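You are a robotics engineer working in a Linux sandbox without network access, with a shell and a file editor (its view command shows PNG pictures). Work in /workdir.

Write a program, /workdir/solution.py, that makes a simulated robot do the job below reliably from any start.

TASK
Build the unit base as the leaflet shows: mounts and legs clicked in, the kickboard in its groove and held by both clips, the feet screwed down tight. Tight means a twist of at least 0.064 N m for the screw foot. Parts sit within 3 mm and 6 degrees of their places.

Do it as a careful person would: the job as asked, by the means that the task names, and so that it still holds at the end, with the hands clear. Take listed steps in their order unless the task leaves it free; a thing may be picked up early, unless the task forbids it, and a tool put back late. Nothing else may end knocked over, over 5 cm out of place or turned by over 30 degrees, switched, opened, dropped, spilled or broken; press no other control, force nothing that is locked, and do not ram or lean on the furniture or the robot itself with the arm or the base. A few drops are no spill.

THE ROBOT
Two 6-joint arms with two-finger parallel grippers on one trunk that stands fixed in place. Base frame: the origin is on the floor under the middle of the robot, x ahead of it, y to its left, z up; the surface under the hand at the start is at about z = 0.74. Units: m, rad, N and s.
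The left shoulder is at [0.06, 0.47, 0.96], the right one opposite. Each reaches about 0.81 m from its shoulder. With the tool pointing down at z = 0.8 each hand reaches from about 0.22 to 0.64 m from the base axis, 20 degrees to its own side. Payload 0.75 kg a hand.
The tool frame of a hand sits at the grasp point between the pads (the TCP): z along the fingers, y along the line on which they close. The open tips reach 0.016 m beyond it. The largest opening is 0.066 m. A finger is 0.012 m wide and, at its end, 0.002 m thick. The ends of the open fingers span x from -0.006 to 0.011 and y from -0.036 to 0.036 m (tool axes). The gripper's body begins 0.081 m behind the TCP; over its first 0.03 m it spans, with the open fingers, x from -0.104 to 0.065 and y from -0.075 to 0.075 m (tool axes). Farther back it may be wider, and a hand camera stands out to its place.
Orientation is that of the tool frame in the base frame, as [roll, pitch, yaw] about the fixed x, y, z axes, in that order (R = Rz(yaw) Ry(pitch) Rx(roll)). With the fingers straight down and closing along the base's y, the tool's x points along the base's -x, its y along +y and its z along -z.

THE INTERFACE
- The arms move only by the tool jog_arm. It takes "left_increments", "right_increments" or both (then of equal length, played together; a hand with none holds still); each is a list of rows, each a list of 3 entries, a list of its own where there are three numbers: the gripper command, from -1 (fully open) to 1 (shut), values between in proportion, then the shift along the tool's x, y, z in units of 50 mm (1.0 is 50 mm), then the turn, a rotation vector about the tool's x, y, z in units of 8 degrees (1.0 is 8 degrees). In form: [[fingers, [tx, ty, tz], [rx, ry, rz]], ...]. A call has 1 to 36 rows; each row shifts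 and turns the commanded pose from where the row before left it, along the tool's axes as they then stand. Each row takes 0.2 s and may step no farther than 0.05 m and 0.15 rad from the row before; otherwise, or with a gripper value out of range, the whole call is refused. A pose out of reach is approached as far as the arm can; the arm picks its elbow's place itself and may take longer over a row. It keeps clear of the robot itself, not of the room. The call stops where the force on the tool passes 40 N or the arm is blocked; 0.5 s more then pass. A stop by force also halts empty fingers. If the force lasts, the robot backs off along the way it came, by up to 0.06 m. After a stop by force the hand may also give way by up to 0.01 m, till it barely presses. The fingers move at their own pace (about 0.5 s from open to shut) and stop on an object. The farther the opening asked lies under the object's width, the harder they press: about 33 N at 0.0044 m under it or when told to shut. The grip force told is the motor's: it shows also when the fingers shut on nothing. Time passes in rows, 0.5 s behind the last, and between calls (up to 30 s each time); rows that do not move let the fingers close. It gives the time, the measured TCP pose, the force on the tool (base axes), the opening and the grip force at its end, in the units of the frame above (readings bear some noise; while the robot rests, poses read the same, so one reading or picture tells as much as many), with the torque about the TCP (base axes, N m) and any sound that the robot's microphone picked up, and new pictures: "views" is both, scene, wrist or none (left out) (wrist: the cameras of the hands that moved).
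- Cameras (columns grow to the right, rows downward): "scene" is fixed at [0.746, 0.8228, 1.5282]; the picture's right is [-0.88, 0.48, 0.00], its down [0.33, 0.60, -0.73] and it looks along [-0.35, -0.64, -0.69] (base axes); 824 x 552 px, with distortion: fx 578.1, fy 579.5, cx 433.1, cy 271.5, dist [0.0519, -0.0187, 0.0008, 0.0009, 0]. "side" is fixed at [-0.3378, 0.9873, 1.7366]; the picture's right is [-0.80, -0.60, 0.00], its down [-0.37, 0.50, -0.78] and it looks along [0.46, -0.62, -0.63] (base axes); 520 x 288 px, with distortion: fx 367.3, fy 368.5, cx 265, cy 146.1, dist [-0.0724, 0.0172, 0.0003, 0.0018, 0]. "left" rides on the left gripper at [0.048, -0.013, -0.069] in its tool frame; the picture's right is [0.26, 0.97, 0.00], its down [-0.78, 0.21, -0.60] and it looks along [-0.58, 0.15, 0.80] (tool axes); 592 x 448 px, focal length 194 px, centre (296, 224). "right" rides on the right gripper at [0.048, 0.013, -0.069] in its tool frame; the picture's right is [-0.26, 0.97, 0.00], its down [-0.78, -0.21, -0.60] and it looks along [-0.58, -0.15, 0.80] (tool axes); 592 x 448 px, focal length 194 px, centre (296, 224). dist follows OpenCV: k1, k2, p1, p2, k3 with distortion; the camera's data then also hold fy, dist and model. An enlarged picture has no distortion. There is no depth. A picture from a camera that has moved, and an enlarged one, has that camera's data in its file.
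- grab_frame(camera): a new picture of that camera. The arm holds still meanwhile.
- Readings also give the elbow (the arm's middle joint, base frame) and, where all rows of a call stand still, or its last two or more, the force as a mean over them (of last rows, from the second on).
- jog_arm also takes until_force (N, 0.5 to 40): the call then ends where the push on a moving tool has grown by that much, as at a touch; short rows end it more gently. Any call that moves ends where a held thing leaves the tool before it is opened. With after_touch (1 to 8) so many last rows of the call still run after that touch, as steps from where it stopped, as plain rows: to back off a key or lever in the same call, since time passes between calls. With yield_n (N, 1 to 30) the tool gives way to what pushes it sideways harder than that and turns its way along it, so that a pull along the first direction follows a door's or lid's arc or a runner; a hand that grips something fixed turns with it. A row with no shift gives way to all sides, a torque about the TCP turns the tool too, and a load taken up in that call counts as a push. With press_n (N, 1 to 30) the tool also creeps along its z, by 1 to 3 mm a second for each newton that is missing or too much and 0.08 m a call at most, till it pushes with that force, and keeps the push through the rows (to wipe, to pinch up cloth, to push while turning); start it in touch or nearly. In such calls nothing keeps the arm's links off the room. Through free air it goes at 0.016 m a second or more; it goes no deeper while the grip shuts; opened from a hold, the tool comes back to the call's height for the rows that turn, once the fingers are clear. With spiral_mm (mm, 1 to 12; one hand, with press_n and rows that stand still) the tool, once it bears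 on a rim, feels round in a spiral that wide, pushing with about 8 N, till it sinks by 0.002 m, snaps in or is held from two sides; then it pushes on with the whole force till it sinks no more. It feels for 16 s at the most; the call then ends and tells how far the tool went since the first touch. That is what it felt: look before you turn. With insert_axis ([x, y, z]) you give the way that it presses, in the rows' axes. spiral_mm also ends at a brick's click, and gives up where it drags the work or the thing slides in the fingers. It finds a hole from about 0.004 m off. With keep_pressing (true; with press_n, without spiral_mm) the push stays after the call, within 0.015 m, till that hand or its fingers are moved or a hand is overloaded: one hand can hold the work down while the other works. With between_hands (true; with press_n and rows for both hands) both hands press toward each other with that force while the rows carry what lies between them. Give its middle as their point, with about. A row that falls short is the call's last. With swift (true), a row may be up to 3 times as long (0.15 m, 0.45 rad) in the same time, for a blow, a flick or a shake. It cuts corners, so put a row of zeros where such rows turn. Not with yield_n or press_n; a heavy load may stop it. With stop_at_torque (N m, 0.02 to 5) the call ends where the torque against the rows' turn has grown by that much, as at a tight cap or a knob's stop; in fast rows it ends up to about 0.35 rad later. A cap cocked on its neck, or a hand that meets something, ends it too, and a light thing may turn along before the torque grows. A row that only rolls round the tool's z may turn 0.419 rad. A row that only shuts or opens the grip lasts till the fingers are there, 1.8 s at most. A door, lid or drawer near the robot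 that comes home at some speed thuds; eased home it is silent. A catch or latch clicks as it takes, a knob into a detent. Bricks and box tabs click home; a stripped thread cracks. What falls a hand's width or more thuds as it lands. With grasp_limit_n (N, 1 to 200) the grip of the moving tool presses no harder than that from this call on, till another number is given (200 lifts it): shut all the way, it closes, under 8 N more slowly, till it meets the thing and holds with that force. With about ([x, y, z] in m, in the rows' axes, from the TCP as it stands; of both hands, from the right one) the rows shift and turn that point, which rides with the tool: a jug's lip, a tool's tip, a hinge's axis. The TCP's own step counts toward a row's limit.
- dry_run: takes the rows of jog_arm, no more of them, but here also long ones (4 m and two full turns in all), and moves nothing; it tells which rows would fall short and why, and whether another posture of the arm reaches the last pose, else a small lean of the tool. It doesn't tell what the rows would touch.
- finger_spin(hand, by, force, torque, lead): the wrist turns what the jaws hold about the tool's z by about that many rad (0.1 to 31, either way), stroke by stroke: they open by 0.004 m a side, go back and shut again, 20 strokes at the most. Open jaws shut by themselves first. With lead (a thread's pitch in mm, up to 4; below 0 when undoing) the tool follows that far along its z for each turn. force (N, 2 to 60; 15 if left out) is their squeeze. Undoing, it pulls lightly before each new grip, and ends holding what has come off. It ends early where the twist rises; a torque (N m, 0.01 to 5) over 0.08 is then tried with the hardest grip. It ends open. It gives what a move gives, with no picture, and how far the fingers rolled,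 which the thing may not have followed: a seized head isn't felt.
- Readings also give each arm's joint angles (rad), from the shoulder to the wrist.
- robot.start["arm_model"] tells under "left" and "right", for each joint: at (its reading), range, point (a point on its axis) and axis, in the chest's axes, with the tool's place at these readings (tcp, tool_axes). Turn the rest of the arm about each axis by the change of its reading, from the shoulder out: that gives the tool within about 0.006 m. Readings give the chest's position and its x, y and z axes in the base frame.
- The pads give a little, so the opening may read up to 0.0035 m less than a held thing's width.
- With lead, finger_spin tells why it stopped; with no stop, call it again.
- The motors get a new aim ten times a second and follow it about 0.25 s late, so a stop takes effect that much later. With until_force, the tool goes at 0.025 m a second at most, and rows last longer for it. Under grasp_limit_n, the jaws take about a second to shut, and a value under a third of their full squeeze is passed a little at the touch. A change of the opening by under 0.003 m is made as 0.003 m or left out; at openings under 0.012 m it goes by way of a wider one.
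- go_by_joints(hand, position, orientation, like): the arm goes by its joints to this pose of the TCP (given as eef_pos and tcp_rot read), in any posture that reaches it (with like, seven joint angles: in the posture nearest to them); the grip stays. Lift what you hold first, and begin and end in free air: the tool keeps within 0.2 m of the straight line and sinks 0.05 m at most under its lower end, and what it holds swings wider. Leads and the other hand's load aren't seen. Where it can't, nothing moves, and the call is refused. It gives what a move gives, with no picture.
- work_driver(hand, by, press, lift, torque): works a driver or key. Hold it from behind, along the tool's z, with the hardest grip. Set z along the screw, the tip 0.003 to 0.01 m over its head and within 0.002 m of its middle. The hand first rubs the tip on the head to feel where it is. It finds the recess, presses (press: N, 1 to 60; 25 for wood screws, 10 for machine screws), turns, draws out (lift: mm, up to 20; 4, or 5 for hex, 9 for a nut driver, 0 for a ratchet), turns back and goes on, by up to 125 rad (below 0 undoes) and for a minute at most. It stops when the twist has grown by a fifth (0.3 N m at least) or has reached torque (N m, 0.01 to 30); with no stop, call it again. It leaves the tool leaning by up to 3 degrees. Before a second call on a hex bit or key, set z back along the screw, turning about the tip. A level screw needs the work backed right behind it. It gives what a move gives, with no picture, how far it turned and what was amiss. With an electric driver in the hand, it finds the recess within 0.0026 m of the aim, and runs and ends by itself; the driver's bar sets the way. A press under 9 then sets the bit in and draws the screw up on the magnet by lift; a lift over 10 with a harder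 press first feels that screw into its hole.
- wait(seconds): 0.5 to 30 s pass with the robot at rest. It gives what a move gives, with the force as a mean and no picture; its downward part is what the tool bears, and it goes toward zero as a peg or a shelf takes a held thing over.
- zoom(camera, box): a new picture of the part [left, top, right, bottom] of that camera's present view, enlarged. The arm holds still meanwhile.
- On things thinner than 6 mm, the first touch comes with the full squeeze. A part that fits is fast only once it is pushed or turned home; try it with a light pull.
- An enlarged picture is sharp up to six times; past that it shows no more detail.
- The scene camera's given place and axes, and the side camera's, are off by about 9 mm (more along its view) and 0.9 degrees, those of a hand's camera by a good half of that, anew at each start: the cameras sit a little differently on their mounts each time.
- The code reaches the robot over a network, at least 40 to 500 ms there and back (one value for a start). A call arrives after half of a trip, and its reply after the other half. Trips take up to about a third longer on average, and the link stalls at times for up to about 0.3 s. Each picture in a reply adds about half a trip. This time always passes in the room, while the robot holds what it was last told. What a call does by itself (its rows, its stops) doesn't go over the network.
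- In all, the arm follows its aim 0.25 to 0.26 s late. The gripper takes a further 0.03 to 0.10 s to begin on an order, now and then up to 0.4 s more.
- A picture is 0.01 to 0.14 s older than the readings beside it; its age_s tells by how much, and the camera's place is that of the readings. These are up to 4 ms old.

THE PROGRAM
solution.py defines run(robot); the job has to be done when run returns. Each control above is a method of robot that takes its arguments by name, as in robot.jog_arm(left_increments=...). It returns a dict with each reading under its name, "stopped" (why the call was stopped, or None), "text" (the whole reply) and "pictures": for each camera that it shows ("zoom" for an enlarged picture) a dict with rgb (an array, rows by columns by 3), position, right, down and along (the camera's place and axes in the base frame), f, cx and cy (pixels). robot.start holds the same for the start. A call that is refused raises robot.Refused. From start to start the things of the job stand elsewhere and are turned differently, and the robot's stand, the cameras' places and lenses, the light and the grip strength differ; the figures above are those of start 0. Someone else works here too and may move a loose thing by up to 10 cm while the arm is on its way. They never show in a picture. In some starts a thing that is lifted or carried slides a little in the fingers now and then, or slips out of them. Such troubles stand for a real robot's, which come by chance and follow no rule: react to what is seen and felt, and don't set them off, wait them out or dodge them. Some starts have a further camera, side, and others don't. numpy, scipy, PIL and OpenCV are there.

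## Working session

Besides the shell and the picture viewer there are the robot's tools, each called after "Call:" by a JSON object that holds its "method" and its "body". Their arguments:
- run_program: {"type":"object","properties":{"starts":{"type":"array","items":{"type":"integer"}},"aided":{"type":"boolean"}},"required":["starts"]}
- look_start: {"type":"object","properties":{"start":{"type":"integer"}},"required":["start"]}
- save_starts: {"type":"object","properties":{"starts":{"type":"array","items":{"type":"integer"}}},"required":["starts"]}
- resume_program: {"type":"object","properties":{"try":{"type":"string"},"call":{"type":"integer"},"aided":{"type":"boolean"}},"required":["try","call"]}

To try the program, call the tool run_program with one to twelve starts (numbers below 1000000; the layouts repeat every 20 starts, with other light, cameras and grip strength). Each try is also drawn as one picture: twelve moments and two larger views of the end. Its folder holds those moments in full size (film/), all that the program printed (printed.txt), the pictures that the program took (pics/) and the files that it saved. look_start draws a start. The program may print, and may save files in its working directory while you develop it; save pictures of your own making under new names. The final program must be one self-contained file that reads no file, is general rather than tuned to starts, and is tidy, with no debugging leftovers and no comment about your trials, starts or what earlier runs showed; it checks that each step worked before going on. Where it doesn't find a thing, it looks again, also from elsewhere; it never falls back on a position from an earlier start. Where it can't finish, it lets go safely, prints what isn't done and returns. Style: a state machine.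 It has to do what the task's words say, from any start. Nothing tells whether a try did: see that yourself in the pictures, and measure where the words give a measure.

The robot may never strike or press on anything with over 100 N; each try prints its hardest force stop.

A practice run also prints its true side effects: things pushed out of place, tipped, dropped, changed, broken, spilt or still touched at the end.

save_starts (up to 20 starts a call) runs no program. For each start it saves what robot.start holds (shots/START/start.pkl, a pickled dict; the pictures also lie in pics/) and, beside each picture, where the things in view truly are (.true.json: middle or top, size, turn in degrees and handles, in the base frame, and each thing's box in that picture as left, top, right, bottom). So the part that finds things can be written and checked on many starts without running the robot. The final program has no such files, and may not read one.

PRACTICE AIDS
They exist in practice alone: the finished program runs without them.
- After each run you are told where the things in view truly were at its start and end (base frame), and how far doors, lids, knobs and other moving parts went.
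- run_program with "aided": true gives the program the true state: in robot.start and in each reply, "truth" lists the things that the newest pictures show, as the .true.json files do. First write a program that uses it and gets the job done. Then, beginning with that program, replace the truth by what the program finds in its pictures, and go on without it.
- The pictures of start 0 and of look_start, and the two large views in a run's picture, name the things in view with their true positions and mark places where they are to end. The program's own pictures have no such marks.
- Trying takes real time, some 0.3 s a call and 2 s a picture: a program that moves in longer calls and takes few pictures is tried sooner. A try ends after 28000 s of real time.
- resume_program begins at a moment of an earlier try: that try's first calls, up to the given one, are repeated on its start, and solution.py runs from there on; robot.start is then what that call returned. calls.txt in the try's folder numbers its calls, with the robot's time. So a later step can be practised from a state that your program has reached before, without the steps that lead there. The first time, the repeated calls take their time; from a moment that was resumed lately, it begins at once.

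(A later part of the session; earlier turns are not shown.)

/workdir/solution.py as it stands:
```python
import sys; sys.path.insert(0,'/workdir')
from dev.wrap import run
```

```bash
cd /workdir; ls; wc -l src/*.py; cat build.py; cat dev/ed.py
```

```text
__pycache__
build.py
dev
ex.py
ex2.py
kin.py
lay.py
mont.py
old
pics
plot.py
prog.py
runs
shots
sil.py
solution.py
src
st
start0
tst.py
v
vis.py
   102 src/a_head.py
   116 src/b_parts.py
   270 src/c_arm.py
   122 src/d_space.py
   375 src/e_view.py
   201 src/f_find.py
   229 src/g_plan.py
   184 src/h_robot.py
   538 src/k_builder.py
  2137 total
import glob,sys
src=''.join(open(f).read() for f in sorted(glob.glob('/workdir/src/*.py')))
open('/workdir/prog.py','w').write(src)
if 'final' in sys.argv: open('/workdir/solution.py','w').write(src)
def sub(f,a,b,n=1):
    f=F.get(f,f);s=open(f).read();assert s.count(a)>=1,(f,a);open(f,'w').write(s.replace(a,b) if n==0 else s.replace(a,b,n))
def between(f,a,b,new):
    f=F.get(f,f);s=open(f).read();i=s.index(a);j=s.index(b,i) if b else len(s);open(f,'w').write(s[:i]+new+s[j:])
import glob
F={p.split('/')[-1][0]:p for p in glob.glob('/workdir/src/*.py')};F['w']='/workdir/dev/wrap.py'
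```

```bash
cd /workdir; cat src/k_builder.py
```

```text
# ------------------------------------------------------------------------- the state machine

MOST_TROUBLES = 30
SEEN_BEFORE = (0.008, 0.008, 0.005, 0.15, 0.15, 0.3)
SEEN_CLOSELY = (0.003, 0.003, 0.001, 0.01, 0.01, 0.03)
IN_THE_JAWS = (0.003, 0.0008, 0.003, 0.015, 0.08, 0.02)
BETWEEN_FLAT_PADS = (0.0005, 0.0004, 0.005, 0.003, 0.08, 0.008)
IN_ITS_SEAT = (0.003, 0.003, 0.005, 0.03, 0.03, 0.1)
ON_ITS_LEG = (0.002, 0.002, 0.003, 0.01, 0.01, 0.01)
TIGHT_TWIST = 0.13
TAB_TRIALS = [at(y=y) @ rz(turn) for y in (-0.0015, 0.0005) for turn in (0.0, 0.04, -0.04)]


def floor_is_sure(fit, matched=200):
    return fit.matched >= matched and fit.share >= (0.75 if fit.matched > 130 else 0.9)


class Builder(Workplace):
    """Each state is a method that does one step, checks it, and returns the next state."""

    def __init__(self, robot):
        super().__init__(robot)
        self.first_views = []
        self.move = None   # the pick and put that is under way
        self.seat = None   # the filled seat that is being checked or finished
        self.doubt = None  # the place around which parts may have moved
        self.troubles = 0

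    def step(self, state):
        try:
            return state()
        except Exception as trouble:  # whatever it was, the hand must be made safe
            print(f'{state.__name__}: {trouble}')
            self.troubles += 1
            return (self.recover if self.troubles < MOST_TROUBLES
                    else None if state == self.finish else self.finish)

    # Getting to know the place

    def make_ready(self):
        """Parks both arms and gets to know their joints."""
        for arm in self.arms:
            self.park(arm)
            arm.measure_play()
        return self.find_floor

    def find_floor(self):
        """Looks for the floor board, first in the middle of the table and then all over it."""
        for reach in (0.2, 0.35, 0.8):
            targets = TABLE_POINTS[norm(TABLE_POINTS[:, :2] - (0.43, 0), axis=1) < reach]
            for arm in (arm for arm in self.arms if not arm.load):
                for view in self.views(arm, targets, 3):
                    if self.spot_floor(view):
                        return self.choose if self.first_views else self.calibrate
        raise Trouble('the floor board is not to be seen')

    def spot_floor(self, view):
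        """Whether a view shows the floor board, where it was or anywhere else."""
        before = self.floor
        for anywhere in ([True] if before is None else [False, True]):
            if anywhere:
                self.floor = find_floor(view, before).pose
            fit = self.fit_floor([view], (12, 7, 4, 3), FREE)
            if floor_is_sure(fit, 90 if self.first_views else 200):
                self.floor = levelled(fit.pose)
                return True
        self.floor = before
        return False

    def calibrate(self):
        """Views the floor board from many postures to learn where hands and cameras truly are."""
        sightings = []
        for arm in self.arms:
            first = len(sightings)
            for view in self.views(arm, place(self.floor, FLOOR_EDGES.points), 13, least=0.6):
                fit = fit_floor_widely(view, [self.floor])
                if not floor_is_sure(fit):
                    fit = find_floor(view, self.floor)
                if floor_is_sure(fit):
                    sightings.append((view, view.to_camera @ fit.pose, fit.doubt))
                    self.floor, misses = calibrate(self.arms, sightings, self.floor)
            if len(sightings) - first < 8:
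                raise Trouble('too few clear views of the floor board')
        if np.percentile(misses, 85) > 2.5:
            raise Trouble('the views of the floor board disagree')
        self.first_views = [view for view, *_ in sightings]
        for view in self.first_views:
            view.update()
        for arm in self.arms:
            learn_colours(arm, [view for view in self.first_views if view.arm is arm], self.floor)
        return self.survey

    def survey(self):
        """Looks for the loose parts: around a place in doubt, or else all over the table."""
        centre, radius = (spot(self.floor), 2.0) if self.doubt is None else (self.doubt, 0.17)

        def near(points):
            return norm(points[..., :2] - centre[:2], axis=-1) < radius

        targets, views, self.doubt = TABLE_POINTS[near(TABLE_POINTS)], [], None
        for arm in self.arms[::-1]:
            own = targets[targets[:, 1] * arm.sign > -0.1]
            if len(own) > 0.4 * len(targets):
                views += self.views(arm, own, 10 if radius > 1 else 5)
        filled = carve(views, self.floor)
        if self.table is None:
            self.table = find_table(filled)
            self.ground = Space(np.maximum(bare_ground(), find_leaflet(filled, self.table)),
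                                find_holders(self.first_views + views, self.table)).heights
        self.parts = [part for part in self.parts if not near(spot(part.pose))]
        found = find_parts(views, filled, self.table & near(GRID) & (self.ground < 0.8),
                           self.space(parts=False).heights, self.things(), self.missing())
        self.parts += found
        self.ground = Space(self.ground, [
            place(part.pose, KICKBOARD_STAND) for part in found
            if part.kind is KICKBOARD and tilt_of(part.pose) < 0.2]).heights
        return self.survey if self.missing() and radius < 1 else self.choose

    def missing(self):
        """The kinds of the parts that are neither seated nor known to lie somewhere."""
        kinds = [seat.kind for seat in self.seats if not seat.filled]
        for part in self.parts:
            kinds.remove(part.kind)
        return kinds

    # Deciding

    def open_seats(self):
        """The seats that are not done in the first step of the leaflet that has any."""
        seats = [seat for seat in self.seats if not seat.done]
        return [seat for seat in seats if seat.kind is seats[0].kind]

    def choose(self):
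        """Decides what to do next."""
        seats = self.open_seats()
        empty = [seat for seat in seats if not seat.filled]
        if self.move:
            plan_put(self, self.move, empty if self.move.failures < 2 else [])
            return self.carry
        if self.seat:
            return self.check
        if self.doubt is not None or self.table is None:
            return self.survey
        if not seats:
            return self.finish
        for self.seat in seats:
            if self.seat.filled and self.seat.kind is not FOOT:
                return self.regrip
            if self.seat.filled and plan_screwing(self, self.seat):
                return self.tighten
        self.seat = None
        staged = [part for part in self.parts
                  if (abs(spot(inv(self.floor) @ part.pose)[:2]) < FLOOR_HALF).all()]
        if not staged and plan_drag(self):
            return self.drag_floor
        parts = ([part for part in staged if part.kind is seats[0].kind]
                 or [part for part in self.parts if part.kind is seats[0].kind])
        if not parts or not empty:
            raise Trouble(f'no {seats[0].kind.name} is in sight or in reach')
        self.move = plan_move(self, parts, empty)
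        return self.examine

    # Picking and putting

    def examine(self):
        """Looks closely at the chosen part, and plans again from what is seen."""
        part = self.move.part
        kind, self.doubt = part.kind, spot(part.pose)
        views = self.close_views(self.move.arm, kind, part.pose, part)
        others, support = self.things(without=[part]), self.space(parts=False).heights
        guesses = [part.pose] + [part.pose @ kind.flip] * (kind in (LEG, FOOT))
        fit = max((fit_resting(kind, guess, views, others, support, SEEN_BEFORE)
                   for guess in guesses), key=lambda fit: fit.matched * fit.share)
        if fit.share < 0.65:
            raise Trouble(f'the {kind.name} is not where it was')
        part.pose = fit.pose
        self.move = plan_move(self, [part], [seat for seat in self.open_seats() if not seat.filled])
        return self.pick

    def approach(self, move):
        """Brings the open jaws over a part, and finds the part once more from there."""
        arm, part = move.arm, move.part
        self.travel(arm, arm.joints_for(LIFT @ part.pose @ inv(move.held)))
        arm.set_jaws(move.width + JAW_ROOM)
        view = self.close_up(arm, place(part.pose, part.kind.corners))
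        fit = fit_part(part.kind, part.pose, [view], self.things(without=[part, move.seat]),
                       SEEN_CLOSELY, max(part.pose[2, 3], TABLE) if tilt_of(part.pose) < 0.3 else 0)
        if fit.matched > 0 and fit.share < 0.5:
            raise Trouble(f'the {part.kind.name} is not under the hand')
        if part.kind is KICKBOARD:  # its ends are out of sight from here
            fit.pose = fit.pose @ at(x=-spot(inv(part.pose) @ fit.pose)[0])
        part.pose = fit.pose

    def grasp(self, move):
        """Comes down around a part and shuts the jaws on it."""
        arm, tool = move.arm, move.part.pose @ inv(move.held)
        arm.settle(at(z=0.032) @ tool, PAD, 0.001)
        arm.slide(tool)
        if norm(arm.miss(tool)) > 0.005:
            raise Trouble(f'the fingers do not get around the {move.part.kind.name}')
        move.held = at(*(tool[:3, :3].T @ arm.miss(tool)) * [1, 0, 1]) @ move.held
        arm.set_jaws(0)
        if not arm.holds(move.width):
            raise Trouble(f'the {move.part.kind.name} is not between the jaws')
        arm.load, arm.sounds = solids_of(move.part.kind, move.held), []

    def pick(self):
        """Takes the part and lifts it."""
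        move = self.move
        self.approach(move)
        self.grasp(move)
        self.parts.remove(move.part)
        self.doubt, move.origin = None, move.arm.tool()
        move.arm.slide(at(z=0.03) @ move.origin)
        return self.carry

    def tool_for(self, offset):
        """The tool pose that puts the held part at its goal, displaced in the goal's own axes."""
        return self.floor @ self.move.goal @ offset @ inv(self.move.held)

    def height(self):
        """How far the held part is above its goal."""
        move = self.move
        return (spot(move.arm.tool() @ move.held) - spot(self.floor @ move.goal))[2]

    def see_held(self):
        """Finds how the part lies in the jaws, where it may have slid or turned."""
        move, kind = self.move, self.move.part.kind
        if not move.arm.holds(move.width):
            raise Trouble(f'the {kind.name} has left the jaws')
        view = self.close_up(move.arm, place(move.arm.tool() @ move.held, kind.corners))
        tool, best = move.arm.tool(), Fit(move.held)
        others = [thing for thing in self.things() if thing[0].colour == kind.colour]
        for drop, turn in ((0, 0), (0.007, 0), (0, 0.2), (0, -0.2), (0.014, 0)):
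            guess = at(z=-drop) @ tool @ at(*PAD) @ ry(turn) @ at(*-PAD) @ move.held
            spread, axes = (BETWEEN_FLAT_PADS, guess) if kind is KICKBOARD else (IN_THE_JAWS, tool)
            fit = fit_part(kind, guess, [view], others, spread, axes=axes)
            best = max(best, fit, key=lambda fit: fit.share)
            if best.share > 0.8:
                break
        if best.share < 0.5:
            raise Trouble(f'the {kind.name} is not seen in the jaws')
        move.held = inv(tool) @ best.pose
        move.arm.load = solids_of(kind, move.held)

    def carry(self):
        """Brings the part high over its goal, and looks at it and at what is to take it."""
        arm, seat, kind = self.move.arm, self.move.seat, self.move.part.kind
        tool = at(z=0.03 + (kind.entry if seat else 0.015)) @ self.tool_for(np.eye(4))
        if seat and kind is not KICKBOARD:
            tool = self.beside(arm, tool, spot(self.seat_pose(seat), kind.entry * Z))
        self.travel(arm, arm.joints_for(tool))
        arm.rest()
        self.see_held()
        seen = self.track_floor([self.view(arm)])
        if not seat:
            return self.set_down
        if self.below(seat):
            seen = self.track_post(arm, self.below(seat), (kind, arm.tool() @ self.move.held))
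        if not seen:
            raise Trouble(f'the seat of the {kind.name} is not where it was')
        return self.slot_in if kind is KICKBOARD else self.insert

    def set_down(self):
        """Stands or lays the part on the floor board, to be taken in another way."""
        move = self.move
        tool, middle = self.tool_for(np.eye(4)), spot(move.held, move.part.kind.middle)
        move.arm.settle(at(z=0.006) @ tool, middle, 0.001)
        move.arm.slide(at(z=-0.0007) @ tool, 0.003)
        move.part.pose = at(z=-self.height()) @ move.arm.tool() @ move.held
        self.parts.append(move.part)
        return self.release

    def lower(self, goal, heights):
        """Lowers the part from one height over a goal to the next, till something holds it up."""
        for height in heights:
            tool = at(z=height) @ goal @ inv(self.move.held)
            self.move.arm.slide(tool, 0.003)
            if self.move.arm.miss(tool, spot(self.move.held))[2] < -0.003:
                break

    def sink(self, goal):
        """Lowers the part to its goal, with a light push where it catches; True if it gets in."""
        move, kind = self.move, self.move.part.kind
        self.lower(goal, [*np.arange(kind.entry - 0.005, kind.halt + 0.002, -0.007), kind.halt])
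        before = kind.entry + 0.001
        while kind.caught < self.height() < before - 0.0015:
            before = self.height()
            move.arm.push(-9 * Z)
        move.arm.force = np.zeros(3)
        return self.height() < kind.caught

    def insert(self):
        """Brings the part into its seat; where it lands on the rim, it tries another place."""
        move, kind = self.move, self.move.part.kind
        for _ in range(4 if kind is MOUNT else 1):
            aim = likeliest_mouth(kind.play, move.landings) - move.drift
            goal = self.floor @ at(*aim) @ move.goal
            hover = at(z=kind.entry + 0.005) @ goal @ inv(move.held)
            move.arm.settle(hover, spot(move.held), 0.0003 + 0.4 * kind.play)
            if self.sink(goal):
                return self.hook_in if kind is CLIP else self.press
            landing = spot(inv(self.floor) @ move.arm.tool() @ move.held) - spot(move.goal)
            move.landings.append(landing)
            move.drift = 0.6 * move.drift + 0.4 * np.clip(landing - aim, -0.002, 0.002) * [1, 1, 0]
            move.arm.slide(at(z=0.008) @ hover)
        if len(move.landings) > (15 if kind is MOUNT else 7):
            raise Trouble(f'the {kind.name} does not go in')
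        return self.carry

    def hook_in(self):
        """Guides the tab of a clip that is on its leg along the kickboard and into the rail.

        A clip that is held up is let go where it is: pulled back, it would wedge on the leg.
        """
        move, seat = self.move, self.move.seat
        goal = self.floor @ move.goal @ TAB_TRIALS[seat.checks % len(TAB_TRIALS)]
        self.lower(goal, [height for height in (0.0225, 0.0165) if height < self.height() + 0.004])
        if self.height() < 0.0185:
            self.lower(self.floor @ move.goal, (0.01, 0.004, -0.001))
        seat.filled, self.seat = True, seat
        return self.release

    def slot_in(self):
        """Sets the leaning kickboard on the groove's edge, slides it in and rights it."""
        move, arm = self.move, self.move.arm
        for _ in range(3):
            arm.settle(self.tool_for(at(z=0.014) @ KICKBOARD_LEAN), spot(move.held), 0.001)
            self.lower(self.floor @ move.goal @ KICKBOARD_LEAN, np.arange(0.006, -0.008, -0.002))
            move.held = inv(arm.tool()) @ at(z=0.0043 - self.height()) @ arm.tool() @ move.held
            for offset in (at(z=0.001) @ KICKBOARD_LEAN, at(y=-0.007, z=-0.002) @ KICKBOARD_LEAN,
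                           at(y=-0.002, z=-0.002), at(z=-0.003)):
                arm.slide(self.tool_for(offset), 0.0015)
            if self.height() < KICKBOARD.caught:
                arm.reach(self.tool_for(at(z=0.001)), 0.0007)
                return self.press
            arm.slide(self.tool_for(at(z=0.025)))
            self.see_held()
        raise Trouble('the kickboard does not go into the groove')

    def press(self):
        """Presses the part home, harder and harder where it has to snap in."""
        move, seat = self.move, self.move.seat
        try:
            for force in (12, 17, 22, 26, 30, 34) if seat.kind.snaps else (8, 10):
                if not move.arm.has_heard('snap'):
                    move.arm.push(-force * Z)
        except Trouble as stop:
            print(f'press: {stop}')
        seat.snapped = seat.snapped or move.arm.has_heard('snap')
        seat.filled, self.seat = True, seat
        return self.release

    def release(self):
        """Unloads the arm, opens the jaws and lifts them clear."""
        arm, self.move = self.move.arm, None
        arm.load = []
        arm.let_go()
        arm.slide(at(z=0.032) @ arm.tool_at(arm.goal))
        return self.choose

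    # Finishing a filled seat

    def check(self):
        """Looks at how the part sits in its seat."""
        seat, self.seat = self.seat, None
        kind, pose = seat.kind, self.seat_pose(seat)
        arm = self.active or min(self.arms, key=lambda arm: norm(arm.shoulder - spot(pose)))
        views = self.close_views(arm, kind, pose, seat, 2 if kind is KICKBOARD else 1)
        self.track_floor(views if kind is KICKBOARD else [self.view(arm)])
        fit = self.fit_seated(seat, views)
        seat.seen = inv(self.floor) @ fit.pose
        off = abs(step_of(inv(seat.local) @ seat.seen))
        seat.filled = fit.share > 0.55 and norm(off[:2]) < 0.012 and norm(off[3:5]) < 0.15
        if not seat.filled:
            seat.done = seat.snapped = False
            if fit.share > 0.85:
                self.parts.append(Part(kind, fit.pose))
            else:
                self.doubt = spot(fit.pose)
            raise Trouble(f'the {kind.name} is not in its seat')
        seat.checks += 1
        sits = off[2] < 0.0022 and (kind.round or off[5] < 0.09)
        if kind is KICKBOARD:
            sits = sits and off[0] < min(0.0008 + 0.0004 * seat.checks, 0.0022) and off[3] < 0.04
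            aim_clips(self.seats, seat.seen)
        if kind is CLIP and not sits:
            self.seat = next(other for other in self.seats if other.kind is KICKBOARD)
        seat.done = kind is not FOOT and sits and (seat.snapped or not kind.snaps or seat.checks > 2)
        if seat.checks > 6 and not seat.done and kind is not FOOT:
            raise Trouble(f'the {kind.name} does not go home')
        return self.choose

    def fit_seated(self, seat, views):
        """Fits a part in its seat, or else above it or leaning in it."""
        pose, others = self.seat_pose(seat), self.things(without=[seat])
        above = max(pose[2, 3] + seat.kind.entry * (seat.kind is not CLIP), FLOOR_TOP)
        offsets = list(at(z=np.arange(0, seat.kind.entry, 0.007)))
        if seat.kind is KICKBOARD:
            offsets += [rx(-0.12), at(y=-0.004, z=0.003) @ rx(-0.25), rx(0.12)]
        best = Fit(pose)
        for offset in offsets:
            fit = fit_part(seat.kind, pose @ offset, views, others, IN_ITS_SEAT, above)
            best = max(best, fit, key=lambda fit: fit.share)
            if best.share > 0.88:
                break
        return best

    def regrip(self):
        """Takes hold of a part that is not quite home, and moves it there."""
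        seat = self.seat
        self.move = move = plan_hold(self, [seat])
        if not move:
            raise Trouble(f'there is no way to take hold of the {seat.kind.name}')
        self.approach(move)
        self.grasp(move)
        if seat.kind is KICKBOARD:
            move.arm.reach(self.tool_for(at(z=0.001)), 0.0007, 4)
        return self.hook_in if seat.kind is CLIP else self.press

    def tighten(self):
        """Screws a foot down, stroke by stroke, till it bears the twist that makes it tight."""
        seat, frictions = self.seat, []
        arm = plan_screwing(self, seat)
        self.travel(arm, screwing_posture(arm, at(z=0.03) @ self.floor @ seat.seen))
        arm.set_jaws(FULL_OPENING)
        self.track_floor([self.view(arm)])
        for _ in range(8):
            left = self.see_foot(arm, seat)
            self.wind_back(arm, self.floor @ seat.seen)
            frictions.append(arm.twist())
            if self.stroke(arm, left, np.mean(frictions) + TIGHT_TWIST):
                if self.see_foot(arm, seat) > 0.002:
                    raise Trouble('the foot jams before it is down')
                seat.done, self.seat = True, None
                arm.slide(at(z=0.025) @ arm.tool_at(arm.goal))
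                return self.choose
        raise Trouble('the foot does not come tight')

    def see_foot(self, arm, seat):
        """Finds the foot between the open jaws; tells how far it has yet to go down."""
        pose = self.floor @ seat.local @ at(z=seat.seen[2, 3] - seat.local[2, 3] - 0.001)
        view = self.close_up(arm, place(pose, FOOT.corners))
        fit = fit_part(FOOT, pose, [view], [], ON_ITS_LEG, FLOOR_TOP + FOOT_TIGHT + 0.02)
        if fit.share < 0.6:
            raise Trouble('the foot is not seen on its leg')
        shift = spot(fit.pose, 0.028 * Z) - spot(pose, 0.028 * Z)
        self.floor = at(*shift[:2]) @ self.floor
        seat.seen = inv(self.floor) @ at(*shift) @ pose
        return seat.seen[2, 3] - FOOT_TIGHT

    @staticmethod
    def wind_back(arm, foot):
        """Turns the open jaws back, centres them on the foot, and starts them forward."""
        start = arm.tool_at(screwing_posture(arm, foot))
        arm.roll(STROKE[0])
        if norm(arm.miss(start, np.zeros(3)) * [1, 1, 0.5]) > 0.0013:
            arm.slide(at(z=0.02) @ arm.tool_at(arm.goal))
            arm.settle(at(z=0.02) @ start, np.zeros(3), 0.0007)
            arm.slide(start)
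        arm.roll(STROKE[1])

    @staticmethod
    def stroke(arm, left, wanted):
        """Turns the foot, by small steps where it may come down; True once it bears a twist."""
        arm.set_jaws(0, limit=12)
        if not arm.holds(FOOT.holds[0][1]):
            raise Trouble('the foot is not between the jaws')
        sunk = FOOT_PITCH * (STROKE[2:] - STROKE[1]) / 2 / np.pi
        path = arm.joints_for(at(z=-np.minimum(sunk, left + 0.001)) @ arm.tool_at(arm.goal))
        path[:, 5], twists = STROKE[2:], [0.0, 0.0]
        for piece in np.split(path, np.flatnonzero(sunk[1:] > left - 0.0007) + 1):
            arm.follow(piece)
            twists.append(arm.twist())
            if np.mean(twists[-3:]) > wanted:
                break
        print('  stroke', round(left * 1e3, 1), round(wanted, 2), np.round(twists[2:], 2))
        arm.set_jaws(FULL_OPENING)
        return np.mean(twists[-3:]) > wanted

    def drag_floor(self):
        """Drags the floor board by a seated part, to bring the open seats within reach."""
        move, shift = plan_drag(self)
        arm = move.arm
        self.approach(move)
        self.grasp(move)
        arm.load, start = [], arm.tool()
        arm.force = 10 * unit(shift)
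        for tool in straight(start, at(*shift) @ start, 0.015):
            arm.reach(tool, 0.004, 2)
        self.floor = at(*(spot(arm.tool(), PAD) - spot(start, PAD)) * [1, 1, 0]) @ self.floor
        arm.trim = np.zeros(6)
        arm.let_go()
        arm.slide(at(z=0.032) @ arm.tool_at(arm.goal))
        return self.find_floor

    # Trouble and the end

    def recover(self):
        """Gets the hand clear after trouble, and notes what has to be looked at again."""
        arm, move = self.active, self.move
        if move:
            move.failures += 1
            move.part.failures += 1
            if move.arm.load and not move.arm.holds(move.width):
                self.doubt, self.seat = spot(move.arm.tool()), move.seat
                move.arm.load = []
            if not move.arm.load or self.seat:
                self.move, move.arm.load = None, []
        if arm and arm.load:
            arm.push(np.zeros(3))
        elif arm:
            arm.let_go()
        if arm:
            self.park(arm)
        return self.find_floor

    def finish(self):
        """Sets down what is still held, parks the arms and tells what is left to do."""
        if self.move and self.move.arm.load:
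            plan_put(self, self.move, [])
            for state in (self.carry, self.set_down, self.release):
                state()
        if self.active:
            self.active.let_go()
            self.park(self.active)
        return None


def run(robot):
    builder = Builder(robot)
    state = builder.make_ready
    while state:
        state = builder.step(state)
    left = [seat.kind.name for seat in builder.seats if not seat.done]
    print('Not done: ' + ', '.join(left) if left else 'The unit base is built.')
```

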